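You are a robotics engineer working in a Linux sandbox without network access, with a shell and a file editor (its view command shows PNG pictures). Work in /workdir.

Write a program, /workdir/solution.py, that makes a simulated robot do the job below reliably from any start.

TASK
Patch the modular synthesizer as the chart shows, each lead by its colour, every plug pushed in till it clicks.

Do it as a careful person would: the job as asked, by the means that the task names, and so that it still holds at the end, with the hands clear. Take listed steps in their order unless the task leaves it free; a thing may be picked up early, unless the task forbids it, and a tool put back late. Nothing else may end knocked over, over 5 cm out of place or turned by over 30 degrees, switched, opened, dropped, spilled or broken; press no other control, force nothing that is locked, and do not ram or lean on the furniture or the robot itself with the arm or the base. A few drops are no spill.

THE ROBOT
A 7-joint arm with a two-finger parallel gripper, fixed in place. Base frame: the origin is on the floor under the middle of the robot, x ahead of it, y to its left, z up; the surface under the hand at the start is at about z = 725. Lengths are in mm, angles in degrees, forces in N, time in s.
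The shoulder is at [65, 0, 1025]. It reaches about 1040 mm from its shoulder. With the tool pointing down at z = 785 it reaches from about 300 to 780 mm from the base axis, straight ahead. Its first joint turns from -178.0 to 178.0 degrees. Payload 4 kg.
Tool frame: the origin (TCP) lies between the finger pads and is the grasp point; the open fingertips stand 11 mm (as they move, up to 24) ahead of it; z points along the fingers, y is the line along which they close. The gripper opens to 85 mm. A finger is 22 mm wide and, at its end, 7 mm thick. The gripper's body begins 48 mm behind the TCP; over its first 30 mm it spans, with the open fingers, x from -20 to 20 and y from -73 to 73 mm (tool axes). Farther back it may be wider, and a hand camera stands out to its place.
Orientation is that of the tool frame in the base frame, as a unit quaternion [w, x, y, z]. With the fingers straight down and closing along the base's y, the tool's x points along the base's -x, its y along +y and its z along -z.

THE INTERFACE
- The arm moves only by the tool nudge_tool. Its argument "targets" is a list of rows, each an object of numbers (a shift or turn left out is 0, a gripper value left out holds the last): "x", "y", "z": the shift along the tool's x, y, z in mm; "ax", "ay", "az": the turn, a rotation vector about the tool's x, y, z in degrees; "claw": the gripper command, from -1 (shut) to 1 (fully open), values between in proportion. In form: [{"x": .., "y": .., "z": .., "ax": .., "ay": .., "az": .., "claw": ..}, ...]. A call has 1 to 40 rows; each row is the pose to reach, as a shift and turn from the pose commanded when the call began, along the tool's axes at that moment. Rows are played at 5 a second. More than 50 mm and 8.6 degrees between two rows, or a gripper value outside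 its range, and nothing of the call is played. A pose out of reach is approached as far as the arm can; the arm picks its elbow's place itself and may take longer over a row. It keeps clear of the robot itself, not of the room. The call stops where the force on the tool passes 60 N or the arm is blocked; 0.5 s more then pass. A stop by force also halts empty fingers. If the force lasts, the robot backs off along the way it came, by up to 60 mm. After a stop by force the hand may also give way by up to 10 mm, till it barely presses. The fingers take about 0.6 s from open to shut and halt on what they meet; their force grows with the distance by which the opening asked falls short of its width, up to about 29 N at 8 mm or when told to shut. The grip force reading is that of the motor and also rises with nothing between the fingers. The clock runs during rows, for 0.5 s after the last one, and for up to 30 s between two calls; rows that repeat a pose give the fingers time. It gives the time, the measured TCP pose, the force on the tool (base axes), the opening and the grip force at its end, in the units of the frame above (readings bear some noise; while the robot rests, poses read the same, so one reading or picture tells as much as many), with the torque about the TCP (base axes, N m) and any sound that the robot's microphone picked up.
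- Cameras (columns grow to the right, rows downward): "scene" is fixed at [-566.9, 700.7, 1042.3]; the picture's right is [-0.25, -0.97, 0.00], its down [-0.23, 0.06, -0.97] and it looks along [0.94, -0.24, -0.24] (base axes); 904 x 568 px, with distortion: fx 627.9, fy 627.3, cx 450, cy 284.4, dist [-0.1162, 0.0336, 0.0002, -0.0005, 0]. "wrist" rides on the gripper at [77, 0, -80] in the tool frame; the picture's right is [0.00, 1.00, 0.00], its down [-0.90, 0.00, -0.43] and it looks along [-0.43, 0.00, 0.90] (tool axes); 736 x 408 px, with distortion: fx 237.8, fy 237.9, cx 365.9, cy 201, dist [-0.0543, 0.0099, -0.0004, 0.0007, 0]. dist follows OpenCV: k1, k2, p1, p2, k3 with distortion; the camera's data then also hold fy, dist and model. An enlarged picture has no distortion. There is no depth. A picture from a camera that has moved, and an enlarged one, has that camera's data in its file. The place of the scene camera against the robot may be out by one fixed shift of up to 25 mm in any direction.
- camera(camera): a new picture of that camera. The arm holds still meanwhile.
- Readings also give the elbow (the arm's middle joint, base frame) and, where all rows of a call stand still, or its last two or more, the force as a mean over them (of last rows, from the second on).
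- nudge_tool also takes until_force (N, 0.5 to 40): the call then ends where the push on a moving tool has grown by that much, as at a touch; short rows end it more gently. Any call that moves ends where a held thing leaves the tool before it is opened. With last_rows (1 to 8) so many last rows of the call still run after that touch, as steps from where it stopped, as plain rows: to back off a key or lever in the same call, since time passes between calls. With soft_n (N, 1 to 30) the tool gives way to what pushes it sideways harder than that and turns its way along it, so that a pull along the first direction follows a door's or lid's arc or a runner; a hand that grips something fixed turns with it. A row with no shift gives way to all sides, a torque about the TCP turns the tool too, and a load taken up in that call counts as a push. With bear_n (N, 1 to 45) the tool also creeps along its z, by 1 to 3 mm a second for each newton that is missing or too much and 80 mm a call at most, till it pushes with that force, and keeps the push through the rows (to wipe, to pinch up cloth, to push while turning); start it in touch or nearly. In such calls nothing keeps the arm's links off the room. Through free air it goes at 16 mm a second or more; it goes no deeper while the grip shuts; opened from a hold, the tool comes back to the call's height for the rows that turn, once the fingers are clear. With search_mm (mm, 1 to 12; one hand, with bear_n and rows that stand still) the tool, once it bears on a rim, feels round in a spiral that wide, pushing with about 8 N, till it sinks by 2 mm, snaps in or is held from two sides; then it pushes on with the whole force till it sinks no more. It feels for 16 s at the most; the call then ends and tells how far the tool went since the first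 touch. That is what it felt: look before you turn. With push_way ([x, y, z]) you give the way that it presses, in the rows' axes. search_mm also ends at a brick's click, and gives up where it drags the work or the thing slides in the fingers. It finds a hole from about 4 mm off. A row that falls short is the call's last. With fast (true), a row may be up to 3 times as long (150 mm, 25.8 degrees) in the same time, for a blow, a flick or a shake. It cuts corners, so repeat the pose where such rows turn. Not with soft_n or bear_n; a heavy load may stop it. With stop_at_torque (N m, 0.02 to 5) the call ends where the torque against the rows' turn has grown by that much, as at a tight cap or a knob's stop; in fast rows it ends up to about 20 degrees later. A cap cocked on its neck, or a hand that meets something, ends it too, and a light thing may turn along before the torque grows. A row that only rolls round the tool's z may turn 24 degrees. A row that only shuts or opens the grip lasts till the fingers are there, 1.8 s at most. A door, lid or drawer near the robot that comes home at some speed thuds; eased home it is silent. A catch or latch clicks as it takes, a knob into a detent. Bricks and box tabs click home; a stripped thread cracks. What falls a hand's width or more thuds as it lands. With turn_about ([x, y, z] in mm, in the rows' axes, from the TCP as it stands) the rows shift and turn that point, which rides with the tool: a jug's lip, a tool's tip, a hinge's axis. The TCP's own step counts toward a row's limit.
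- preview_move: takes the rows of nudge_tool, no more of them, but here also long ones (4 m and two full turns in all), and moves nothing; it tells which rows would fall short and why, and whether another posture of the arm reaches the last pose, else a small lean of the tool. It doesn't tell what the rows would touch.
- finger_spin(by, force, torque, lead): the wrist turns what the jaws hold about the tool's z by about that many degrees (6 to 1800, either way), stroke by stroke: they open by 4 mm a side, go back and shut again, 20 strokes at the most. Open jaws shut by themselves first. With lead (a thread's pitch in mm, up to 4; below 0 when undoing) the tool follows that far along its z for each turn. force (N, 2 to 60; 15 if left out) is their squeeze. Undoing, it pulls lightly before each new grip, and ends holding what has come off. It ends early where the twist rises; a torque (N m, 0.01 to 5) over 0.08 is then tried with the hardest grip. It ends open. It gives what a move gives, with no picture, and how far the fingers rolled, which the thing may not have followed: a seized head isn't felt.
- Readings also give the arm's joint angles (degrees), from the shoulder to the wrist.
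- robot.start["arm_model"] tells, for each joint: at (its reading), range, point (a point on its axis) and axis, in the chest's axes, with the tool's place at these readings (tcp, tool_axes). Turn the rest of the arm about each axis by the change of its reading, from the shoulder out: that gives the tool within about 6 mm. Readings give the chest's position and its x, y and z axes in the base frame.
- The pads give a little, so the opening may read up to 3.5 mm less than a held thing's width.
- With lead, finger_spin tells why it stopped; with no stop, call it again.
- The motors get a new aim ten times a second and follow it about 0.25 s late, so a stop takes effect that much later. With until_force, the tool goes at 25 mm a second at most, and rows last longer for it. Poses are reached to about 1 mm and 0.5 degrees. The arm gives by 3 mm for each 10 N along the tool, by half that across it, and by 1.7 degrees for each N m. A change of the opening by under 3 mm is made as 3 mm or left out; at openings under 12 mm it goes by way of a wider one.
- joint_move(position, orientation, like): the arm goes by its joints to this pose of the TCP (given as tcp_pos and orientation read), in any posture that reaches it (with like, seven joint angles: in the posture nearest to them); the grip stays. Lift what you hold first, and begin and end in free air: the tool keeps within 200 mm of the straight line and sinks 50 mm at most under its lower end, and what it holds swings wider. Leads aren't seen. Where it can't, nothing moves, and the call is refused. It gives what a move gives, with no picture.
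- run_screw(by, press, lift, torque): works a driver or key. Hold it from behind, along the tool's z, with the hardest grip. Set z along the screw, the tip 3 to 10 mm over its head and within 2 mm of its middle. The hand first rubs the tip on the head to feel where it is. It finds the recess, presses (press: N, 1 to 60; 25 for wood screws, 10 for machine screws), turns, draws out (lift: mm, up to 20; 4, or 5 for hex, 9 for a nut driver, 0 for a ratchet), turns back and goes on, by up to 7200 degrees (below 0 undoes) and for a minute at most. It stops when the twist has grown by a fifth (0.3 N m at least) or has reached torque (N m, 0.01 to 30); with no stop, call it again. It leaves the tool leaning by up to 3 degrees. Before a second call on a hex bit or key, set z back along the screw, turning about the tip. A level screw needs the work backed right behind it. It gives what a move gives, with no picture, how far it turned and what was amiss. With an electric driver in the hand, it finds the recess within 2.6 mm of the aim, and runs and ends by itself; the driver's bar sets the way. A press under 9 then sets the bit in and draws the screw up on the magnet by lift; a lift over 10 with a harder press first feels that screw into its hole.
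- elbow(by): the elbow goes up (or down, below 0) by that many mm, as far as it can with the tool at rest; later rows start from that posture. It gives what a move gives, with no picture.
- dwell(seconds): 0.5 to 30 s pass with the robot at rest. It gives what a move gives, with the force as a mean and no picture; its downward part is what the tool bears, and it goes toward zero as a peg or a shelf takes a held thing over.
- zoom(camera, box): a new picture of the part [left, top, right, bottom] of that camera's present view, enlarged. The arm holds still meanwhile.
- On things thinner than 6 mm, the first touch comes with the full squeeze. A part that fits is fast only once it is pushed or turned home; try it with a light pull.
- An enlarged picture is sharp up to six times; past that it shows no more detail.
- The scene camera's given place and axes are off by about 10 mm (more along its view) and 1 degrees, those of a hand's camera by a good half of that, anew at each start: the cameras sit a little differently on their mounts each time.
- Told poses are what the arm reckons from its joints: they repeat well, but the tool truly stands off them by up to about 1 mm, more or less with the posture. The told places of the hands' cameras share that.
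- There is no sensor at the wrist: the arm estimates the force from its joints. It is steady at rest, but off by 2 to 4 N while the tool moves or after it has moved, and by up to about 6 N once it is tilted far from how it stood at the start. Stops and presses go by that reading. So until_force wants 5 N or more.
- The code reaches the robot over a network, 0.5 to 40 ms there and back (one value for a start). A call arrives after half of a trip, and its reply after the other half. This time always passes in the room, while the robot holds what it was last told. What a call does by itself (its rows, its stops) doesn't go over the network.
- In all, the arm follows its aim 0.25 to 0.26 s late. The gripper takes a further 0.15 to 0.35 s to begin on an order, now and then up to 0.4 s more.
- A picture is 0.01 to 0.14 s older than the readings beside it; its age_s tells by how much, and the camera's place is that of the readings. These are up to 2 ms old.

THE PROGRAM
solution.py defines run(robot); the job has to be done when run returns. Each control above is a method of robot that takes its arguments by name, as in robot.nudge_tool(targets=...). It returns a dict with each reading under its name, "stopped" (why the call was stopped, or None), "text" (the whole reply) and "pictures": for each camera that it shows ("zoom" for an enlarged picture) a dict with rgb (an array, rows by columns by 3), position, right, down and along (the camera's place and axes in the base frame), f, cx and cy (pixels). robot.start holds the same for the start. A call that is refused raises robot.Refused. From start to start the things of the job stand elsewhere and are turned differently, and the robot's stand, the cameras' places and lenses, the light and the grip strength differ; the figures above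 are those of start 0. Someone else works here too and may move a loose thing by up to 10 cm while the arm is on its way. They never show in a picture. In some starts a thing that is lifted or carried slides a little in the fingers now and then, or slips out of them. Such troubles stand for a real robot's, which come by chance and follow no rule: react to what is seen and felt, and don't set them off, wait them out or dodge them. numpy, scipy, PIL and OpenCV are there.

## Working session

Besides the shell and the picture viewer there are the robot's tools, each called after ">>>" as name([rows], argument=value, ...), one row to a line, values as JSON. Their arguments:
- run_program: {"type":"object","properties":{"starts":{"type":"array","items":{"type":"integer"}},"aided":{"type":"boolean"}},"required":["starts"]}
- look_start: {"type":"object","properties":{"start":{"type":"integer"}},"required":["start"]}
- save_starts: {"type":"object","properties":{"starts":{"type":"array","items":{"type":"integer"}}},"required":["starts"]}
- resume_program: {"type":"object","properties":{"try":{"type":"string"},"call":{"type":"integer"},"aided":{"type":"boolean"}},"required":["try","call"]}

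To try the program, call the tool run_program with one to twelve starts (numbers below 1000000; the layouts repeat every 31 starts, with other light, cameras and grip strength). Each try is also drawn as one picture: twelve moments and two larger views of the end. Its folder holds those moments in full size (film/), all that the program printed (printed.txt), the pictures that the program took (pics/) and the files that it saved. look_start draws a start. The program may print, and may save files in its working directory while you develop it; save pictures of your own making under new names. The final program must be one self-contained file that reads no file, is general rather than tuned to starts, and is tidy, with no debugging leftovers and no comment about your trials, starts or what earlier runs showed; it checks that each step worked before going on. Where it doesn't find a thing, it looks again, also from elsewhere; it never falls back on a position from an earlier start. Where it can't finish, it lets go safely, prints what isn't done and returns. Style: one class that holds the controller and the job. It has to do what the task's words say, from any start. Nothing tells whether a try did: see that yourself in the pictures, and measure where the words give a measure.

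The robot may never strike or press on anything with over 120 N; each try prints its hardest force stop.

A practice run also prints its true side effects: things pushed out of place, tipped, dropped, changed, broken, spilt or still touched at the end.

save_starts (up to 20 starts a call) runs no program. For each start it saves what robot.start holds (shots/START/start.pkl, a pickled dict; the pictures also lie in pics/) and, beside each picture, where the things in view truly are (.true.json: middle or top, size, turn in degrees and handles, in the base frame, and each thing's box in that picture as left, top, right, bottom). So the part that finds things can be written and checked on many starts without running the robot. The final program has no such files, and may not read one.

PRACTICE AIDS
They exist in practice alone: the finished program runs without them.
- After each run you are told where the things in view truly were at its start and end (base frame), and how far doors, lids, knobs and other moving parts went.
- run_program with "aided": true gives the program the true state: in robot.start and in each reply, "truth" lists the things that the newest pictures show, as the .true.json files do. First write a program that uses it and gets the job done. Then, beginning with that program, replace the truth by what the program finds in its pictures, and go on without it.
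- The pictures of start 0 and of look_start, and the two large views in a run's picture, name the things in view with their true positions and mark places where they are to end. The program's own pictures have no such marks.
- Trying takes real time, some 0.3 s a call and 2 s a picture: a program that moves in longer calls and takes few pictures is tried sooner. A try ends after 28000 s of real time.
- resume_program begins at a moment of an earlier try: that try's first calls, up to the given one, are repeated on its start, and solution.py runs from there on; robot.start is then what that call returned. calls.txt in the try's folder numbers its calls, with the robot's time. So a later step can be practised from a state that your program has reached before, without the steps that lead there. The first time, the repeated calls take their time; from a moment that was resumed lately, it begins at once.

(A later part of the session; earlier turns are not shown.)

```bash
cd /workdir && sed -n 1560,1840p core.py; cat devrun.py
```

```text
        """Whether the plug stands far enough and straight enough out of the fingers to be plugged in."""
        middle, way = held[:2]
        return self.holds() and between(way, UP) < 52 and way[0] > 0 and abs(way[1]) < 0.17 and middle[2] + TIP * way[2] > 37

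    def tip_place(self, held, jack):
        """Where the held plug's tip is, from the jack, in the panel's axes."""
        p, r = self.pose()
        return (p + r @ (held[0] + TIP * held[1]) - self.on_panel(JACKS[jack])) @ panel_axes(self.yaw)

    def line_up(self, held, target, **options):
        """Stands the held plug square to the panel with its tip at target."""
        n = self.normal()
        p, r = self.holding(held, target + TIP * n, frame(-n, np.cross(self.aim[1][:, 1], -n)))
        return self.move((p, r), **options)

    def hole_in(self, view, jack):
        """Where a picture shows the jack, on the panel, or None."""
        rings = self.find_rings(view, 3.5, [jack], 0.55)
        return self.onto_panel(view, rays(view, rings[jack])[0]) if rings else None

    def onto_panel(self, view, ray):
        return view['eye'] + ray * ((self.origin - view['eye']) @ self.normal()) / (ray @ self.normal())

    def enter(self, colour, jack, held):
        """Sets the held plug's pin into the jack. Tells whether it went in, and gives the hold."""
        n, hole = self.normal(), self.on_panel(JACKS[jack])
        aim = np.zeros(3)
        self.line_up(held, hole + 50 * n, step=18)
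        self.line_up(held, hole + 12 * n, step=5, settle=1, until_force=12)
        for count, (lengthwise, sideways) in enumerate(((1.5, 0), (-3, 0), (1.5, 1.5), (0, -3), (0, 0))):
            if not self.holds():
                break
            held, view = self.look_at_held(colour, held)
            if not self.fit_for_jack(held) or (held[2] < 0.45 and count >= 2):
                break
            seen = self.hole_in(view, jack)
            if seen is not None and not aim.any():
                aim = 0.7 * (seen - hole)
            if norm((self.tip_place(held, jack) - aim @ panel_axes(self.yaw))[:2]) > 0.7:
                self.line_up(held, hole + aim + 8 * n, step=4, settle=1)
            self.note('above', self.tip_place(held, jack), seen is not None, aim @ panel_axes(self.yaw), self.force() @ panel_axes(self.yaw))
            self.line_up(held, hole + aim - 9 * n, step=2.5, settle=1, until_force=8)
            self.note('touch', self.tip_place(held, jack), self.force() @ panel_axes(self.yaw), self.reading.get('heard'))
            if self.tip_place(held, jack)[2] < -3:
                return True, held
            held, view = self.look_at_held(colour, held)
            seen = self.hole_in(view, jack)
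            p, r = self.pose()
            tip = p + r @ (held[0] + TIP * held[1])
            if seen is not None and held[2] > 0.45 and abs((tip - hole) @ n) < 2.5:
                miss = self.onto_panel(view, tip - view['eye']) - seen
                aim = tip - n * ((tip - hole) @ n) - hole - miss
                self.note('missed by', miss @ panel_axes(self.yaw))
            else:
                aim = aim + lengthwise * np.cross(n, r[:, 1]) + sideways * r[:, 1]
            self.move((p + 10 * n, r), step=5, settle=1)
        return False, held

    def push(self, held, jack, most):
        """Pushes the plug on, with a slight twist to and fro, till it clicks, slides, or the force grows too large.

        Tells whether it clicked or stood firm against the push.
        """
        n, hole, hardest = self.normal(), self.on_panel(JACKS[jack]), 0
        along = self.aim[1][:, 2]
        onward = -n + 0.4 * (along - n * (along @ n))
        for shift in [-n * (self.tip_place(held, jack)[2] + DETENT) + 3.5 * onward] + [2.5 * onward] * 6:
            p, r = self.aim[0] + shift, self.aim[1]
            twists = [turn(np.radians(angle) * n) for angle in (5, -5, 0)]
            self.move(*[(hole + twist @ (p - hole), twist @ r) for twist in twists], step=3, swing=5, settle=1)
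            self.note('push', self.tip_place(held, jack), self.force() @ panel_axes(self.yaw), self.reading.get('heard'))
            hardest = max(hardest, self.force() @ n)
            if self.clicked or hardest > most or self.tip_place(held, jack)[2] < -SEATED - 1:
                break
        self.move(self.pose(), step=3)
        return self.clicked or hardest > 12

    def press_home(self, jack):
        """Grips a plug that stands in its jack afresh, by its barrel or behind that, and pushes till it clicks.

        Tells whether a plug does stand there.
        """
        for angle, behind, most in ((20, 0, 24), (8, 11, 32), (25, -2, 26), (8, 13, 38)):
            if self.clicked:
                break
            self.fingers(OPEN)
            middle, way = self.in_hand(30)
            swing = turn([0, np.radians(angle - 30), 0])
            held = [0, 0, 20] + swing @ (middle + behind * way - [0, 0, 20]), swing @ way
            if self.line_up(held, self.on_panel(JACKS[jack]) - DETENT * self.normal(), step=5, settle=1, until_force=16):
                opening = self.fingers(0)
                self.note('regripped in jack', angle, behind, opening)
                if behind == 0 and opening < 9:
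                    return False
                if 3.5 < opening < 13.5:
                    self.push(held, jack, most)
        return True

    def withdraw(self):
        """Opens the fingers and draws the hand back and up."""
        if abs(self.reading['opening'] - OPEN) > 3:
            self.fingers(OPEN)
        p, r = self.aim
        if self.table_place(p)[2] < 160:
            back = p + 30 * unit(0.3 * UP - r[:, 2])
            for way in (UP - r[:, 2], UP, UP + unit(self.shoulder - p), unit(self.shoulder - p)):
                path = [(back, r), (back + 80 * unit(way), r)]
                if self.room(path[1][0][None], r[None], OPEN)[0] > 5 and self.travel(path, 20):
                    return
            self.shift(40 * UP, step=20)

    def go_over_jack(self, jacks, held, avoid=()):
        """Carries the hand to over one of the jacks; gives the seating, or None. Leans near avoid are costly."""
        seatings = [(s['cost'] + 0.1 * norm(self.on_panel(JACKS[jack]) - self.aim[0])
                     + sum(40 * (between(s['r'][:, 1], other) < 35) for other in avoid), s)
                    for jack in jacks for s in self.seatings(jack, held, self.aim[1], self.joints())[::2]]
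        for cost, seating in sorted(seatings, key=lambda pair: pair[0])[:12]:
            onward, seat = self.way_to_jack(self.aim, self.joints(), seating), (seating['p'], seating['r'])
            if self.can_follow(self.joints(), self.aim, onward and onward + [seat]) is not None and self.travel(onward, 25, 7):
                self.raise_elbow()
                self.note('carry', seating['jack'], seating['lean'], seating['twist'], cost, self.joints())
                if self.in_reach([seat]):
                    return seating
        return None

    def insert(self, colour, jacks, held):
        """Carries the held plug to one of the jacks and pushes it home. Gives the hold if it still has it, or None."""
        missed = []
        while len(missed) < 2 and self.fit_for_jack(held) and held[2] > 0.42:
            seating = self.go_over_jack(jacks, held, missed)
            if seating is None:
                break
            jack, self.clicked = seating['jack'], False
            entered, held = self.enter(colour, jack, held)
            if entered and self.push(held, jack, 20):
                if self.press_home(jack):
                    self.plugged[jack], self.tried, self.misses = colour, [], 0
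                    self.unclicked |= set() if self.clicked else {jack}
                self.note('INSERTED' if self.clicked else 'UNCLICKED', colour, jack, jack in self.plugged, self.joints(), self.reading['t'])
                return None
            self.note('NOT ENTERED', self.reading['opening'])
            self.misses += 1
            self.shift(70 * self.normal(), step=18, settle=1)
            missed.append(seating['r'][:, 1])
            held = self.look_at_held(colour, held)[0]
        return held

    # ---- The job

    def pick_up(self, colour, jacks):
        """Finds a loose plug of the colour and takes it. Gives the hold, or None."""
        for plugs in self.find_plugs(colour):
            costs = [min([plan[0] for plan in self.direct_plans(plug, jacks)] + [170]) + 100 * self.covered(plug) for plug in plugs]
            self.note('costs', costs, [self.covered(plug) for plug in plugs])
            for k in np.argsort(costs):
                if plugs[k]['flat'] or self.confirm(plugs[k]):
                    return self.take(plugs[k], jacks)
        return None if self.tether is None else self.take_cable(colour, self.tether, self.normal())

    def plug_in(self, colour):
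        """Makes one attempt to put a loose plug of the colour into a jack that the chart gives it."""
        jacks = [jack for jack in self.patch[colour] if jack not in self.plugged]
        twin = [jack for jack in self.patch[colour] if jack in self.plugged]
        self.tether = self.on_panel(JACKS[twin[0]] + 35 * UP) if twin else None
        self.note('=====', colour, jacks, self.reading['t'])
        held = self.pick_up(colour, jacks)
        for regrips in range(4):
            held = held and self.insert(colour, jacks, held)
            if held is None or self.reading['opening'] < 1.5:
                break
            if regrips == 3 or self.misses >= 4:
                self.lay_down(colour, held)
                break
            held = self.regrip(colour, jacks, held)
        self.tether = None
        self.withdraw()
        self.show('scene', None)
        if self.misses >= 4:
            self.misses, known = 0, (self.origin, self.yaw, self.mount_error)
            if len(self.plugged) <= 2 and not self.find_synthesizer():
                self.origin, self.yaw, self.mount_error = known

    def seat_match(self, view, jack):
        """How well a picture shows the jack's plug as fully in, and as stopped at the catch."""
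        colour, n = self.plugged[jack], self.normal()
        places = np.array([(u, v, TIP - depth) for depth in (SEATED, DETENT) for u in (-.6, 0, .6) for v in (-.6, 0, .6)])
        middles, ways = self.on_panel(JACKS[jack] + places), np.tile(-n, (len(places), 1))
        edges, parts = self.edge_match(view, middles, ways, 0.8)
        match = edges[:, ~np.isin(parts, (METAL, POINT))].mean(1)
        if colour != 'white':
            match = 0.45 * match + 0.55 * self.colour_match(view, colour, middles, ways, 0.8)
        return match.reshape(2, -1).max(1)

    def inspect(self):
        """Looks at the panel from several sides; notes the plugs that have come out and those that aren't fully in."""
        matches, empty = {jack: [] for jack in self.plugged}, set()
        for towards in ((-.8, -.3, 1), (0, .1, 1), (.8, -.3, 1), (0, -1.3, 1)):
            self.look_at(self.origin, 270, lambda t, r: 2 * between(t, level_axes(self.yaw) @ towards), tilts=(0, 18, 34, 48))
            view = self.close_up(self.origin + 10 * UP, 185)
            self.show('inspect', view)
            empty |= set(self.find_rings(view, 3.5, self.plugged, 0.6))
            for jack in self.plugged:
                matches[jack].append(self.seat_match(view, jack))
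        for jack in matches: self.note('seat', jack, self.plugged[jack], np.array(matches[jack]).T, jack in empty)
        for jack, match in matches.items():
            seated, caught = np.sort(match, 0)[-2:].mean(0)
            if max(seated, caught) < 0.17 and jack in empty:
                del self.plugged[jack]
                self.unclicked.discard(jack)
            elif caught > max(seated, 0.17):
                self.unclicked.add(jack)
            elif jack in self.pushed_again:
                self.unclicked.discard(jack)

    def push_again(self, jack):
        """Goes back to a plug that stands in its jack short of the click, and presses it home."""
        colour, held, self.clicked = self.plugged.pop(jack), self.in_hand(25), False
        self.note('REPAIR', colour, jack)
        if self.go_over_jack([jack], held):
            self.line_up(held, self.on_panel(JACKS[jack] + 50 * UP), step=18)
            self.press_home(jack)
            self.withdraw()
            self.pushed_again.add(jack)
        self.plugged[jack] = colour
        if self.clicked:
            self.unclicked.discard(jack)

    def missing(self, colour):
        return [jack for jack in self.patch[colour] if jack not in self.plugged]

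    def in_time(self):
        return self.reading['t'] < TIME_LIMIT

    def turn_of(self, colour):
        """Leads that lie in front of the panel go first, before other leads hang over them."""
        places = [self.table_place(place) for _, place in self.loose.get(colour, [])[:2]]
        return min((abs(u) + 0.5 * v for u, v, _ in places), default=np.inf)

    def patch_all(self):
        """Plugs in what is missing and checks the panel, round after round, till a check finds nothing amiss."""
        for _ in range(8):
            for colour in sorted(self.patch, key=self.turn_of):
                self.tried = []
                for _ in range(7):
                    if self.missing(colour) and self.in_time():
                        self.plug_in(colour)
            self.popped = False
            self.inspect()
            doubtful = sorted(self.unclicked) if self.in_time() else []
            for jack in doubtful:
                self.push_again(jack)
            self.look_at(self.origin, 430, tilts=(0, 18))
            if not (self.in_time() and (doubtful or self.popped or any(map(self.missing, self.patch)))):
                break

    def run(self):
        self.fingers(OPEN)
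        if not self.find_synthesizer():
            print('Nothing is patched: the synthesizer was not found.')
        elif not self.read_chart():
            print('Nothing is patched: the chart could not be read.')
        else:
            for u in (240, -240):
                self.look_at(self.on_table([u, -30, 0]), 330)
                self.survey()
            self.patch_all()
            self.report()

    def report(self):
        faults = [f'the {colour} lead is not in the jack at column {jack[0] + 1}, row {jack[1] + 1}'
                  for colour in self.patch for jack in self.missing(colour)]
        faults += [f'the plug at column {column + 1}, row {row + 1} has not clicked' for column, row in self.unclicked]
        print('Not done: ' + '; '.join(faults) + '.' if faults else f'All {len(self.plugged)} plugs are in.')


def run(robot):
    Patcher(robot).run()
import sys, os, time, pickle, traceback
import numpy as np, cv2
import core
from core import *
core.TIME_LIMIT=1500.
def fmt(x):
    if isinstance(x,(float,np.floating)): return '%.2f'%x
    if isinstance(x,np.ndarray):
        if x.ndim==0: return fmt(float(x))
        if x.ndim>1: return '['+' '.join(fmt(a) for a in x)+']'
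        m=np.abs(x).max(initial=0); f='%.0f' if len(x)==7 else '%.2f' if m<=1.5 else '%.1f'
        return '['+' '.join(f%a for a in x)+']'
    if isinstance(x,(list,tuple)): return '('+' '.join(fmt(a) for a in x)+')'
    return str(x)
def overlay(c,view,plugs=(),marks=(),dots=()):
    im=view['rgb'][:,:,::-1].copy()
    for m in dots: cv2.circle(im,tuple(int(round(a)) for a in project(view,m)),2,(255,0,255),-1)
    for m,mid,way in plugs:
        pts,_,_=c.outline(mid[None],way[None],view['eye'])
        for x,y in project(view,pts[0]): cv2.circle(im,(int(x*8),int(y*8)),8,(255,0,255),-1,cv2.LINE_AA,3)
        x,y=project(view,mid); cv2.putText(im,'%.2f'%m,(int(x)+40,int(y)),0,.6,(255,255,0),2)
    for m in marks:
        x,y=project(view,m); cv2.circle(im,(int(x),int(y)),14,(255,0,255),1)
    return im
class Counter:
    def __init__(s,r): s.r=r; s.n=0; s.start=r.start; s.Refused=r.Refused; s.trace=open('trace.pkl','wb')
    def __getattr__(s,k):
        f=getattr(s.r,k)
        def g(**kw):
            s.n+=1; out=f(**kw)
            if k in('nudge_tool','elbow','joint_move','preview_move'):
                pickle.dump((s.n,k,kw,{a:b for a,b in out.items() if a!='pictures'}),s.trace); s.trace.flush()
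            return out
        return g
STATE=('origin','yaw','mount_error','chart','patch','plugged','loose','opening','aim','tried','unclicked','tether')
class Dev(Patcher):
    def __init__(s,robot):
        s.log=open('log.txt','w'); s.k=0; os.makedirs('d',exist_ok=True); s.t0=time.time()
        super().__init__(Counter(robot))
    def state(s): return {k:getattr(s,k) for k in STATE if hasattr(s,k)}
    def note(s,*w):
        print('%d'%s.robot.n,*[fmt(x) for x in w],file=s.log,flush=True)
        if w[0]=='=====': pickle.dump(s.state(),open('d/state%d.pkl'%s.robot.n,'wb'))
    def show(s,name,view,plugs=(),marks=(),dots=()):
        if view is None:
            sc=s.make_view(s.first['pictures']['scene'] if hasattr(s,'first') else s.robot.start['pictures']['scene'],False)
            x,y=project(sc,s.on_table([0,-40,80])); h=sc['f']*330/norm(s.origin-sc['eye'])
            box=[int(max(0,x-h)),int(max(0,y-h*.6)),int(min(904,x+h)),int(min(568,y+h*.6))]
            view=s.make_view(s.robot.zoom(camera='scene',box=box)['pictures']['zoom'],False)
        n='d/%04d_%s'%(s.robot.n,name)
        cv2.imwrite(n+'.jpg',overlay(s,view,plugs,marks,dots))
        pickle.dump(dict(view={k:v for k,v in view.items() if k in('rgb','f','fy','cx','cy','dist','told','eye','axes','pose','opening')},plugs=list(plugs),pose=s.pose(),state=s.state()),open(n+'.pkl','wb'))
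def run(robot):
    job=None
    if robot.start['t']>0:
        import json,exp
        job=json.load(open('/workdir/resume.json')); now=robot.start
        robot.start=first=pickle.load(open('/workdir/shots/%d/start.pkl'%(job['start']%31),'rb')) if 'first' not in job else pickle.load(open(job['first'],'rb'))
    else: pickle.dump(robot.start,open('start.pkl','wb'))
    c=Dev(robot)
    if job:
        d=pickle.load(open(job['state'],'rb'))
        for k,v in d.get('state',d).items(): setattr(c,k,v)
        c.first=first; c.reading=now; c.robot.n=job['call']
        if job.get('stopped'): c.aim=c.pose()
        if 'tcp_pos' not in now or job.get('dwell'): c.reading=robot.dwell(seconds=0.5)
    try: getattr(exp,job['f'])(c,*job.get('args',[])) if job else c.run()
    except Exception:
        traceback.print_exc(file=c.log); print(traceback.format_exc()[-600:])
    print('t %.0f real %.0f cpu %.0f calls %d'%(c.reading['t'],time.time()-c.t0,time.process_time(),c.robot.n)); c.log.close()
class Fake:
    Refused=Exception
    def __init__(s,n=0): s.start=pickle.load(open('/workdir/shots/%d/start.pkl'%n,'rb'))
def offline(f=None,n=0,verbose=True):
    c=Patcher(Fake(n))
    if verbose: c.note=lambda *w: print(*[fmt(x) for x in w])
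    if f is None: return c
    d=pickle.load(open(f,'rb'))
    for k,v in d.get('state',d).items(): setattr(c,k,v)
    return c,d
```

```bash
cd /workdir && cat sum.sh ev.py at.py tf.py pic.sh | head -150; ls runs | tail -15
```

```text
#!/bin/bash
# one line per attempt
python - "$@" <<'P'
import sys,re
for run in sys.argv[1:]:
    out=[];print('##',run)
    for l in open(f'/workdir/runs/{run}/log.txt'):
        w=l.split()
        if len(w)<2: continue
        k=w[1]
        if k=='=====': out.append(f"{w[0]} {w[2][:3]}{'2' if l.count('(')==2 else '1'} t{float(w[-1]):.0f}:"); continue
        if not out: continue
        t={'in':lambda:'s%d'%len(re.findall('True|False',l)),'confirm':lambda:'c','plan':lambda:'P'+w[3],'moved':lambda:'mv','shut':lambda:'sh%.0f'%float(w[2]),'CABLE':lambda:'CAB','pinched':lambda:'pin','pinch':lambda:'nopin',
           'REGRIP':lambda:'RG'+('-' if w[2] in('None','False') else ''),'skimmed':lambda:'sk'+w[2],'carry':lambda:'>'+w[2][1]+w[3][0],'touch':lambda:'t','push':lambda:'p','regripped':lambda:'R','INSERTED':lambda:'OK','UNCLICKED':lambda:'UNCLICKED','NOT':lambda:'NOENT','UNWIND':lambda:'UNW',
           'HEARD':lambda:'' if 'snap' in l else '!'+'_'.join(w[2:5]),'move':lambda:'' if 'as much as' in l else 'STOP','preview':lambda:'x','rehearsal':lambda:'y','REPAIR':lambda:'REPAIR','laid':lambda:'' if w[2]=='True' else 'laid-'}.get(k)
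        if t and t(): out[-1]+=' '+t()
    for o in out: print(re.sub(r'( \S+)(?:\1(?= |$))+',lambda m:m.group(1)+'*%d'%(len(m.group(0))//len(m.group(1))),o)[:210])
P
import sys,re,glob
# ev.py RUN pattern-of-event-sequence : list events
def events(run):
    out=[]
    for f in sorted(glob.glob(f'/workdir/runs/{run}_start*/log.txt')):
        s=f.split('start')[1].split('/')[0]
        L=[l.split() for l in open(f) if len(l.split())>1 and l[0].isdigit()]
        out.append((s,L))
    return out
import pickle,glob,re,sys
from devrun import *
def trace(run):
    f=open(f'runs/{run}/trace.pkl','rb'); out=[]
    while 1:
        try: out.append(pickle.load(f))
        except EOFError: return out
def at(run,n,verbose=False):
    c=Patcher(type('F',(),dict(start=pickle.load(open(f'runs/{run}/start.pkl','rb')),Refused=Exception)))
    fs=sorted(glob.glob(f'runs/{run}/d/state*.pkl'),key=lambda f:int(f.split('state')[1][:-4]))
    st=[f for f in fs if int(f.split('state')[1][:-4])<=n] or fs[:1]
    for k,v in pickle.load(open(st[-1],'rb')).items(): setattr(c,k,v)
    c.reading=[o for m,k,kw,o in trace(run) if m<=n and 'joint angles' in o][-1]; c.aim=c.pose()
    ov=[f for f in sorted(glob.glob(f'runs/{run}/d/*survey*.pkl')) if int(f.split('/')[-1][:4])<=n]
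    if ov: c.overview=pickle.load(open(ov[-1],'rb'))['view']
    c.colour=[l.split()[2] for l in open(f'runs/{run}/log.txt') if ' ===== ' in l and int(l.split()[0])<=n][-1:]
    c.colour=c.colour and c.colour[0]
    if verbose: c.note=lambda *w: print(*[fmt(x) for x in w])
    return c
def line(run,n,key):
    l=[l for l in open(f'runs/{run}/log.txt') if l.split()[:2]==[str(n),key]][0]
    return [np.array([float(x) for x in g.split()]) for g in re.findall(r'\[([^\]]*)\]',l)]
import pickle,glob,re,sys
from devrun import *
run,a,b=sys.argv[1],int(sys.argv[2]),int(sys.argv[3])
st=sorted(glob.glob(f'runs/{run}/d/state*.pkl'))[0]
c=Patcher(type('F',(),dict(start=pickle.load(open(f'runs/{run}/start.pkl','rb')))))
for k,v in pickle.load(open(st,'rb')).items(): setattr(c,k,v)
f=open(f'runs/{run}/trace.pkl','rb')
while 1:
    try: n,k,kw,o=pickle.load(f)
    except EOFError: break
    if 'joint angles' not in o or not a<=n<=b: continue
    c.reading=o; p,r=c.pose(); L=level_axes(c.yaw)
    print(n,k[:5],len(kw.get('targets',[])),kw.get('until_force',''),'t%.0f'%o['t'],fmt(np.round(c.table_place(p))),'z',fmt(r[:,2]@L),'x',fmt(r[:,0]@L),'F',fmt(np.round(c.force()@L)),'o%.0f'%o['opening'],o.get('heard') or '',str(o['stopped'] or '')[8:50])
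#!/bin/bash
# pic.sh RUN start:call ... -> the dev picture at that call, or the raw one
R=$1; shift
for a in "$@"; do s=${a%%:*}; n=${a##*:}; f=$(ls runs/${R}_start$s/d/$(printf %04d $n)_*.jpg 2>/dev/null | tail -1); [ -z "$f" ] && f=$(ls runs/${R}_start$s/pics/$(printf %03d $n)_*.png | tail -1); echo $f; done
015_start19
015_start2
015_start20
016_start1
016_start10
016_start11
016_start14
016_start15
016_start2
016_start21
016_start3
016_start4
016_start5
016_start6
016_start8
```

```bash
cd /workdir && ./sum.sh 016_start1 016_start3 016_start4 016_start6 016_start11 | cut -c1-260
```

```text
## 016_start1
34 red1 t41: s2 P90 sh12 RG sk30
61 red1 t70: s1 P90 sk90*3 sh17
92 red1 t104: s1 P90 sk90*3 sh17
123 red1 t137: s1 P90 sk90*3 sh12 RG sk30 sh12 >21 t p*4 OK
176 red2 t198: s0*3 s1 c s0*5 CAB P65 pin !pop RG-
245 red2 t276: s1 CAB P90 pin RG sk30 sh12 >40 t*5 NOENT >40 t*5 NOENT RG sk45 sh12 RG sk45 sh12
375 red2 t430: y*4 s1 c P75 sh12 RG sk40 sh12 y >40 t*5 NOENT >40 t*5 NOENT x*2
496 ora1 t567: s2 P90 sh12 RG sk30
520 ora1 t596: s2 P90 sh12 RG STOP sk40
547 ora1 t630: s2 c P35 sh12 >42 t p*3 OK
583 ora2 t675: s1 c P30 sk30 sh0
608 ora2 t699: s1 c P30
623 ora2 t714: s1 c P40
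639 ora2 t733: s1 c s1 c s1 c s0 s1 c x*2 CAB P115 pin laid-
704 whi1 t806: s2 P105 sh12 RG sk30 sh12 >00 t p*3 OK
750 whi2 t867: s1 c P60 sh12 RG sk30 sk40*2 sh12 >10 t p*5 OK
806 gre1 t938: s2 P45 sh12 >11 t p*2 OK
837 gre2 t975: s1 c P30 sh12 >30 t p*3 OK
872 blu1 t1018: s2 P40 sh12 >31 t p*5 OK
906 blu2 t1060: s1 c P30 sh12 >51 t p*3 OK
947 pur1 t1115: s2 c P45 sh12 >41 t p*3 OK
984 pur2 t1164: s0*2 s1 CAB P115 pin RG sk35 sh4 RG- y
1031 pur2 t1220: s1 P105 sh12 RG sk35 sk45*2 sh12 RG sk30*3 sh12 x >32 t p*6 OK
1098 yel1 t1304: s2 P40 sh12 >12 t p*3 OK
1130 yel2 t1345: s1 P105 sh12 RG sk30 sh4 RG- y
1162 yel2 t1386: s1 P35 sh12 >20 t p*3 OK y REPAIR >11 R p*6 R p*7 R p*7 R p*7
## 016_start3
37 gre1 t45: s2 c P45 sh12 >30 t p*3 OK
70 gre2 t84: s1 P105 sh12 RG sk30 sh12 >11 t p*3 OK
114 red1 t146: s2 P40 sh12 >21 t p*3 OK
146 red2 t189: s0*9 CAB P65 pin RG sk30 sh12 >40 t p*3 OK
220 ora1 t283: s2 P90 sh12 RG sk90 sh12 RG sk90 sh12 RG STOP sk35
270 ora1 t346: s1 c P30 sh12 >50 t p*3 OK
310 ora2 t392: s0*3 s1 P35 sh12 >42 t p*3 OK
363 blu1 t451: s2 P90 sh12 laid-
386 blu1 t481: s1 P40 sk40*3 sh0 y
414 blu1 t509: s2 y c P40 sk40 sh7 RG sk75 sh12 RG sk30 sh7 RG-
468 blu1 t573: s2 P30 sh12 >51 t p*3 OK
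500 blu2 t609: s0*2 s1 c P30 sk30
533 blu2 t643: s1 c P30 sh12 >31 t p*4 OK
566 whi1 t683: s2 P90 sh12 RG sk30 sh12 >00 t p*3 OK
609 whi2 t738: s1 P105 sh12 RG sk30 sk35 sh12 >10 t p*4 R p*3 OK
663 pur1 t813: s2 P45 sh12 >32 t p*2 OK
701 pur2 t861: s1 c P75 sh12 RG sk75 sh0
733 pur2 t898: s1 P90 sh0
749 pur2 t913: s1 P120 sh0
765 pur2 t928: s1 c x*2 y x CAB P115 nopin
794 pur2 t956: s1 c P90 sh0
814 pur2 t978: s1 P60 sh0
830 yel1 t993: s1 c x*9 P45 sh0
861 yel1 t1019: s2 y c P45 sh0
882 yel1 t1045: s2 y c x*7 P105 sh2 STOP laid-
916 yel1 t1088: s0 s2 c P75 sh12 RG sk30*2 sh12 >20 t p*3 OK
976 yel2 t1161: s1 c P30 sh12 >12 t p*2 R p*6 R*2 p*5 R UNCLICKED y REPAIR >12 R
1061 pur2 t1273: s0*4 s1 c P105 sk120*2 sh0
1098 pur2 t1311: s1 c CAB P90 pin RG-
1129 pur2 t1354: s1 P105 sh12 x laid-
1150 pur2 t1380: s1 P75 sh12 x laid-
1172 pur2 t1408: s1 P-75 sh12 RG sk-75 sh12 RG sk-75 sh0
1211 pur2 t1462: s1 P90 sh12 RG sk35 sh0 x
## 016_start4
34 ora1 t40: s2 P90 sh12 RG sk30 sh12 >42 t p*2 OK
76 ora2 t89: s1 c CAB P90 pin RG-
107 ora2 t129: s1 P75 sh12 RG sk35 sh12 >50 t p*4 OK
151 whi1 t184: s2 P35 sh12 RG sk30 sh12 >00 t*2 p*4 OK
200 whi2 t242: s1 c x*4 P75 mv sk75 sh6 RG sk30*3 sh10 RG sk35 sk45*2 sh6 RG sk35 y
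273 whi2 t320: s1 P90 sh12 RG sk30 sh11 RG sk30 sk40*2 sh12 y >10 t p*4 OK
333 gre1 t396: s2 c P90 sh12 RG sk90 sh12 RG sk90 sh12 RG sk75 sh12
391 gre1 t460: s2 P30 sh12 >30 t p*4 OK
425 gre2 t502: s1 c P30 sh12 >11 t p*4 OK
459 blu1 t545: s2 P45 sh12 >51 t p*3 OK
491 blu2 t585: s1 c P30 sh12 >31 t p*4 OK
525 pur1 t626: s2 P90 sh12 RG sk90 sh12 RG sk35 sh12 y >41 t p*3 OK
584 pur2 t702: s0 s1 c P35 sh12 RG sk45*2
620 pur2 t742: s1 c P75 sh12 RG sk45*2 sh0
653 pur2 t778: s1 c P105 sh12 RG sk35 sh0
686 pur2 t825: s1 c P120 sh12 RG sk30 sh12 >32 t p*3 OK
733 yel1 t891: s1 P90 sh0
749 yel1 t910: s1 P120 sh12 RG sk30 sh12 >20 t p*4 OK
794 yel2 t971: s1 P105 sh12 RG sk90 sh0
822 yel2 t1004: s1 c s1 x*10 UNW CAB P65 pin RG sk90 sh2 RG-
879 yel2 t1071: s1 c P35 sh12 >12 t p*2 OK
912 red1 t1111: s2 P30 sh12 >40 t p*3 OK
944 red2 t1150: s1 c P75 sh12 RG sk30*2 sh12 >21 t p*3 OK y x y
## 016_start6
37 ora1 t48: s2 c P30 sh12 >42 t p*3 OK
71 ora2 t88: s0*6 s1 c s0*2 y x CAB x P65 pin RG-
170 ora2 t177: s1 c P30 sh12 !pop >50 t*5 NOENT >50 t*5 NOENT laid-
261 ora2 t265: s1 P90 sh12 RG sk30 y
286 ora2 t295: s1 c P105 sh12 RG sk90 sh12 RG sk90 sh12 RG sk30 sh12 y >50 t*5 NOENT >50 t*5 NOENT x*2
436 ora2 t459: s1 c x P-75 sh12 !thud RG sk-75 sh12 RG sk-75 sh12 RG sk-75 sh12
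495 ora2 t530: s1 P90 sh12 RG sk90 sh12 RG sk30 sh12 >50 t p*5 OK
551 red1 t603: s2 P30 sh12 >21 t p*3 OK
587 red2 t654: s1 c P35 sh12 >40 t p*3 OK
622 whi1 t698: s2 c x*14 CAB P90 pin RG sk30 sh12 >00 t p*3 OK
688 whi2 t767: s1 c y CAB P65 pin y laid-
723 whi2 t825: y*10 UNW s0 s1 c s1 c P30 mv P75 mv STOP*2 y*2
779 whi2 t885: s1 c P30 mv y*2
803 whi2 t905: s1 c CAB STOP*6 P-90 nopin
840 whi2 t949: s1 c s1 c P35
869 whi2 t979: s0 s1 c y P35 sk35
904 gre1 t1026: y*2 s1 P45 sk45 sh12 !thud RG sk30 sh12 y >30 t*5 NOENT y*2 >30 t*5 NOENT RG sk30*3 sh12 RG sk30*3 sh12 y
1059 gre1 t1205: s1 P45 sh12 >11 t*5 NOENT >11 t*5 NOENT y laid-
1149 gre1 t1301: y*10 UNW s2 c P90 sk90 sh12 RG sk30 sk35 sh12 >11 t*5 NOENT >11 t*5 NOENT RG sk35 sh12 >11 t*5 NOENT >30 t*5 NOENT x*2
## 016_start11
35 red1 t46: s2 P35 sh12 >21 t p*3 OK
68 red2 t84: s1 c P75 sh12 RG sk30 sh12 RG sk30 sh12 >40 t p*4 OK y
128 ora1 t166: s2 P30 sh12 >42 t p*3 OK
162 ora2 t206: s1 P40 sh12 x >50 t p*6 R p*4 OK !pop
206 yel1 t266: s2 P105 sh12 RG sk30 sh12 >12 t p*4 OK
251 yel2 t326: s1 P105 sh11 RG sk30 sh0
279 yel2 t359: s1 x*5 CAB P115 nopin
310 yel2 t392: s1 c x*2 CAB P65 nopin
340 yel2 t428: s1 P105 sh11 RG sk40
365 yel2 t455: s1 P40 sh12 >20 t p*4 OK
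400 gre1 t499: s2 P45 sh12 >11 t p*4 OK
432 gre2 t538: s1 c P75 sh12 RG sk30 sh12 RG sk30*2 sk45 sh12 x laid-
488 gre2 t616: !pop s1 c CAB
505 gre2 t630: s1 c CAB P65 pin RG-
540 gre2 t681: s1 c P35 sh12 RG sk30 sh12 >30 t p*3 OK
590 whi1 t744: s2 P90 sh12 RG sk30 sh12 >00 t p*4 OK y
634 whi2 t796: s1 c P35 sh12 >10 t p*3 OK y*2
667 pur1 t834: s2 P90 sh12 RG sk30 sh12 RG sk30 sh12 >32 t p*3 OK
723 pur2 t904: s1 c P120 sh12 RG sk45 sh12 RG sk35 sh12 RG sk30*3 sh11
790 pur2 t986: s1 c P35 sh12 RG sk30 sh0
828 pur2 t1035: s1 c P35 sh12 >41 t p*3 OK
867 blu1 t1085: s2 P75 sh12 laid-
890 blu1 t1113: s1 P30 sh12 >51 t p*3 OK
920 blu2 t1148: s1 c P30 sh12 >31 t p*5 OK
972 red2 t1207: s1 c s1 c s0 s1 c s0 s1 c s1 c s1 c s1 c CAB
1039 red2 t1273: s1 c s0 s1 c s1 c s0*2 s1 c s1 c s1 c CAB
1109 red2 t1344: s0 s1 c s0 s1 c s0 s1 c s1 c s1 c s1 c s1 c CAB
1186 red2 t1422: s1 c s1 c s1 c s1 c s0*2 s1 c s1 c s1 c CAB
1258 red2 t1496: s0 s1 c s0 s1 c s0 s1 c s1 c s1 c s0 s1 c CAB
```

```bash
cd /workdir && cat tw.py; python tw.py 016 2>&1 | head -40; python tf.py 016_start1 528 546; grep -n "^5[234][0-9] " runs/016_start1/log.txt | cut -c1-220
```

```text
import pickle,glob,re,sys
from devrun import *
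for run in sys.argv[1:]:
    st=sorted(glob.glob(f'runs/{run}/d/state*.pkl'))[0]
    c=Patcher(type('F',(),dict(start=pickle.load(open(f'runs/{run}/start.pkl','rb')))))
    for k,v in pickle.load(open(st,'rb')).items(): setattr(c,k,v)
    f=open(f'runs/{run}/trace.pkl','rb'); rows=[];last=None
    while 1:
        try: n,k,kw,o=pickle.load(f)
        except EOFError: break
        if 'joint angles' not in o: continue
        pts=c.skeleton(np.array(o['joint angles']))[0]
        m=re.search(r'hardest press[^|]*',o['text']); m=m and m.group(0)
        if m!=last: print(run,n,m,fmt(c.table_place(pts[3])),fmt(c.wall_distance(pts[3::2])),str(o['stopped'])[:90]); last=m
        rows.append(c.wall_distance(pts[3::2]))
    print(run,'min wall',fmt(np.min(rows,0)),'shoulder',fmt(c.table_place(c.shoulder)))
Traceback (most recent call last):
  File "/workdir/tw.py", line 4, in <module>
    st=sorted(glob.glob(f'runs/{run}/d/state*.pkl'))[0]
       ~~~~~~~~~~~~~~~~~~~~~~~~~~~~~~~~~~~~~~~~~~~~~^^^
IndexError: list index out of range
530 nudge 1  t607 [90.0 -115.0 62.0] z [-0.00 0.00 -1.00] x [-0.95 0.31 0.00] F [-2.0 -1.0 -1.0] o22  
531 nudge 9 12 t609 [90.0 -114.0 25.0] z [-0.00 0.00 -1.00] x [-0.95 0.31 0.00] F [-3.0 0.0 3.0] o22  
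533 nudge 1  t611 [90.0 -115.0 25.0] z [-0.00 0.00 -1.00] x [-0.95 0.31 0.00] F [-3.0 -0.0 4.0] o12  
534 nudge 4  t612 [90.0 -115.0 74.0] z [-0.00 0.00 -1.00] x [-0.95 0.31 0.00] F [-2.0 0.0 -0.0] o12  
537 nudge 19  t617 [183.0 -107.0 60.0] z [0.00 0.01 -1.00] x [-0.97 0.25 0.00] F [-3.0 0.0 -1.0] o12  
538 nudge 11 11 t620 [158.0 -100.0 25.0] z [0.00 0.01 -1.00] x [-0.97 0.25 0.00] F [-1.00 1.00 0.00] o12  
539 nudge 1  t621 [159.0 -100.0 25.0] z [0.00 0.01 -1.00] x [-0.97 0.25 0.00] F [-1.00 1.00 -1.00] o15  
542 nudge 11 16 t624 [174.0 -104.0 26.0] z [-0.68 0.18 -0.71] x [-0.69 0.17 0.71] F [1.0 1.0 -3.0] o15  in row 10: the arm was blocked (upper arm 
543 nudge 1  t625 [174.0 -104.0 26.0] z [-0.68 0.18 -0.71] x [-0.69 0.17 0.70] F [1.0 1.0 -3.0] o22  
544 elbow 0  t628 [174.0 -104.0 26.0] z [-0.68 0.18 -0.71] x [-0.69 0.17 0.70] F [1.0 -0.0 -2.0] o22  
546 nudge 7  t630 [221.0 -116.0 124.0] z [-0.68 0.18 -0.71] x [-0.69 0.17 0.70] F [0.0 2.0 -3.0] o22  
359:520 ===== orange ((4 2) (5 0)) 595.60
360:522 went [11 -0 -0 128 4 40 -15] [-16 1 -27 128 4 40 -15] 599.30
361:525 in sight orange (0.70 0.65 0.54 0.50 0.48) ((0.81 True [63.4 -150.0 5.8] [-0.96 0.29 0.00]) (0.84 True [90.2 -114.9 5.9] [-0.95 0.31 0.00]))
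362:525 costs (113.74 46.23) (0.00 0.00)
363:525    to table 33.75 [160.5 -100.1 26.0] [-0.97 0.24 0.00]
364:527 plan 133.95 90 [3 40 0 116 -0 24 69] None
365:529 hover [0.70 0.84] 0.72 [90.3 -114.9 6.0] [-0.95 0.31 0.00] [-16 36 -27 114 27 35 42]
366:531 at grasp [-1.05 0.59 -0.42] [0.1 2.6 2.8]
367:532 straddling [0.77] [0.77] [0.08 -0.31 0.00] 1.22
368:533 shut 11.90 29.00
369:535 held 0.66 tip [25.4 0.5 18.6] angle 90.04 0.14 was [25.3 -0.0 18.6] 89.88
370:535    to table 33.75 [159.3 -100.2 25.8] [-0.97 0.24 0.00]
371:538 laid True [159.1 -100.2 6.2] [0.80 1.40 0.20]
372:539 REGRIP (None [159.3 -100.1 6.0] [-0.97 0.25 0.00])
373:542    move ended stopped in row 10: the arm was blocked (upper arm on something outside); the commanded pos 15.68 [1.0 -1.5 -2.7] [-72 73 -56 105 20 38 95]
374:542 skimmed 40 [-1.8 0.4 1.0] [1.0 -1.5 -2.7]
375:544 elbow [-72 74 -56 105 20 38 95] [-43 55 -6 106 -48 50 156] 3.30 0.89
376:547 ===== orange ((4 2) (5 0)) 630.40
377:549 went [-24 17 0 107 -14 55 91] [-19 17 6 108 -16 56 93] 633.10
```

```bash
cd /workdir && grep -h "preview" runs/016_start*/log.txt | sed -E 's/^[0-9]+ +preview [0-9]+ //; s/[0-9]+(\.[0-9]+)? mm/N mm/g; s/[0-9]+(\.[0-9]+)? deg/N deg/g; s/row(s)? [0-9, to-]+/rows /g' | cut -c1-190 | sort | uniq -c | sort -rn | head -30; sed -n '/^622 =====/,/^660 /p' runs/016_start6/log.txt | cut -c1-260
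```

```text
     85 would fall short: rows (rows : joint 6, 7 at its end (1 is at the shoulder); short by N mm and N degrees; another posture of the arm reaches the last pose)
     24 would fall short: rows (rows : joint 7 at its end (1 is at the shoulder); short by N mm and N degrees; another posture of the arm reaches the last pose)
     11 would fall short: rows (rows : the arm would meet the robot's body; short by N mm and N degrees; another posture of the arm reaches the last pose)
     11 would fall short: rows (rows : joint 6 at its end (1 is at the shoulder); short by N mm and N degrees; another posture of the arm reaches the last pose)
      2 would fall short: rows (rows : joint 6, 7 at its end (1 is at the shoulder); short by N mm and N degrees; another posture of the arm reaches the last po
      1 would fall short: rows (rows : joint 7 at its end (1 is at the shoulder); short by N mm and N degrees; another posture of the arm reaches the last p
      1 would fall short: rows (rows : joint 6, 7 at its end (1 is at the shoulder); short by N mm and N degrees; another posture of the arm reaches the la
      1 would fall short: rows (rows : joint 6, 7 at its end (1 is at the shoulder); short by N mm and N degrees; another posture of the arm re
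      1 would fall short: rows (rows : joint 6 at its end (1 is at the shoulder); short by N mm and N degrees; another posture of the arm reaches the last pose
      1 would fall short: rows (rows : joint 4 at its end (1 is at the shoulder); short by N mm and N degrees; another posture of the arm reaches the last pose)
622 ===== white ((0 0) (1 0)) 697.80
624 went [67 22 0 99 -3 48 12] [51 24 -23 99 10 49 1] 700.20
627 in sight white (0.57 0.57 0.55 0.43 0.40 0.39) ((0.79 False [-247.3 12.2 3.6] [0.95 -0.30 0.06]) (0.78 False [-257.0 -22.4 3.8] [0.92 -0.38 0.05]))
627 costs (170.00 170.00) (0.00 0.00)
629 went [86 31 -0 105 39 40 30] [73 32 -19 104 50 47 21] 704.40
630 confirm [0.78 0.76] [-247.2 11.9 6.2] [0.96 -0.28 -0.02]
631    preview 30 would fall short: row 28, 29, 30 (row 28: joint 6, 7 at its end (1 is at the shoulder); short by 1.0 mm and 41.0 degrees; another posture of the arm reaches the last pose)
632    preview 30 would fall short: row 28, 29, 30 (row 28: joint 6, 7 at its end (1 is at the shoulder); short by 2.0 mm and 35.0 degrees; another posture of the arm reaches the last pose)
633    preview 31 would fall short: row 29, 30, 31 (row 29: joint 6, 7 at its end (1 is at the shoulder); short by 2.0 mm and 37.0 degrees; another posture of the arm reaches the last pose)
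634    preview 27 would fall short: row 25, 26, 27 (row 25: joint 6, 7 at its end (1 is at the shoulder); short by 2.0 mm and 32.0 degrees; another posture of the arm reaches the last pose)
635    preview 27 would fall short: row 25, 26, 27 (row 25: joint 6, 7 at its end (1 is at the shoulder); short by 2.0 mm and 29.0 degrees; another posture of the arm reaches the last pose)
635    to table 30.38 [-256.4 24.8 26.0] [0.89 0.45 0.00]
636    preview 30 would fall short: row 25, 26, 27, 28, 29, 30 (row 25: joint 7 at its end (1 is at the shoulder); short by 2.0 mm and 28.0 degrees; another posture of the arm reaches the last pose)
636    to table 30.70 [-218.4 1.2 28.0] [0.98 0.21 -0.00]
637    preview 32 would fall short: row 27, 28, 29, 30, 31, 32 (row 27: joint 7 at its end (1 is at the shoulder); short by 0.0 mm and 27.0 degrees; another posture of the arm reaches the last pose)
638    preview 30 would fall short: row 28, 29, 30 (row 28: joint 6, 7 at its end (1 is at the shoulder); short by 2.0 mm and 35.0 degrees; another posture of the arm reaches the last pose)
638    to table 33.58 [-261.1 22.4 28.0] [0.89 0.45 -0.00]
639    preview 31 would fall short: row 29, 30, 31 (row 29: joint 7 at its end (1 is at the shoulder); short by 0.0 mm and 30.0 degrees; another posture of the arm reaches the last pose)
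639    to table 33.26 [-261.1 22.4 28.0] [0.89 0.45 -0.00]
640    preview 31 would fall short: row 29, 30, 31 (row 29: joint 7 at its end (1 is at the shoulder); short by 1.0 mm and 26.0 degrees; another posture of the arm reaches the last pose)
640    to table 30.76 [-256.4 24.8 26.0] [0.89 0.45 0.00]
641    preview 30 would fall short: row 25, 26, 27, 28, 29, 30 (row 25: joint 7 at its end (1 is at the shoulder); short by 1.0 mm and 26.0 degrees; another posture of the arm reaches the last pose)
641    to table 30.41 [-256.4 24.8 26.0] [0.89 0.45 0.00]
642    preview 30 would fall short: row 25, 26, 27, 28, 29, 30 (row 25: joint 7 at its end (1 is at the shoulder); short by 2.0 mm and 31.0 degrees; another posture of the arm reaches the last pose)
642    to table 31.23 [-218.4 1.2 28.0] [0.98 0.21 -0.00]
643    preview 32 would fall short: row 27, 28, 29, 30, 31, 32 (row 27: joint 7 at its end (1 is at the shoulder); short by 0.0 mm and 25.0 degrees; another posture of the arm reaches the last pose)
643    to table 30.56 [-218.4 1.2 28.0] [0.98 0.21 -0.00]
644    preview 32 would fall short: row 27, 28, 29, 30, 31, 32 (row 27: joint 7 at its end (1 is at the shoulder); short by 0.0 mm and 29.0 degrees; another posture of the arm reaches the last pose)
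646 went [73 33 -0 87 -1 55 6] [60 34 -19 86 13 56 -5] 714.70
649 went [99 35 0 98 42 53 -14] [92 36 -10 97 48 58 -18] 716.70
652 went [54 55 -0 50 -25 92 -9] [47 57 -18 50 -11 90 -16] 720.40
653 CABLE [0.73 0.70 0.69 0.65 0.66 0.69 0.70 0.67 0.66 0.62 0.05 0.72 0.72 0.68 0.70 0.72 0.69 0.71 -0.02] [[-266.5 18.2 6.6] [-289.4 24.9 5.7] [-311.5 33.8 3.8] [-333.9 42.1 3.2] [-356.2 50.7 3.6] [-378.3 59.9 3.8] [-400.1 69.6 2.4]]
653    to table 30.63 [-279.3 13.9 25.1] [0.89 0.45 -0.00]
655 plan 24.79 90 [70 54 -0 79 -1 47 -128] None
658 at grasp [0.52 -0.59 0.63] [2.5 -0.4 2.1]
659 pinched 7.30
660    to table 31.64 [-249.3 -4.7 25.1] [0.98 0.21 -0.00]
```

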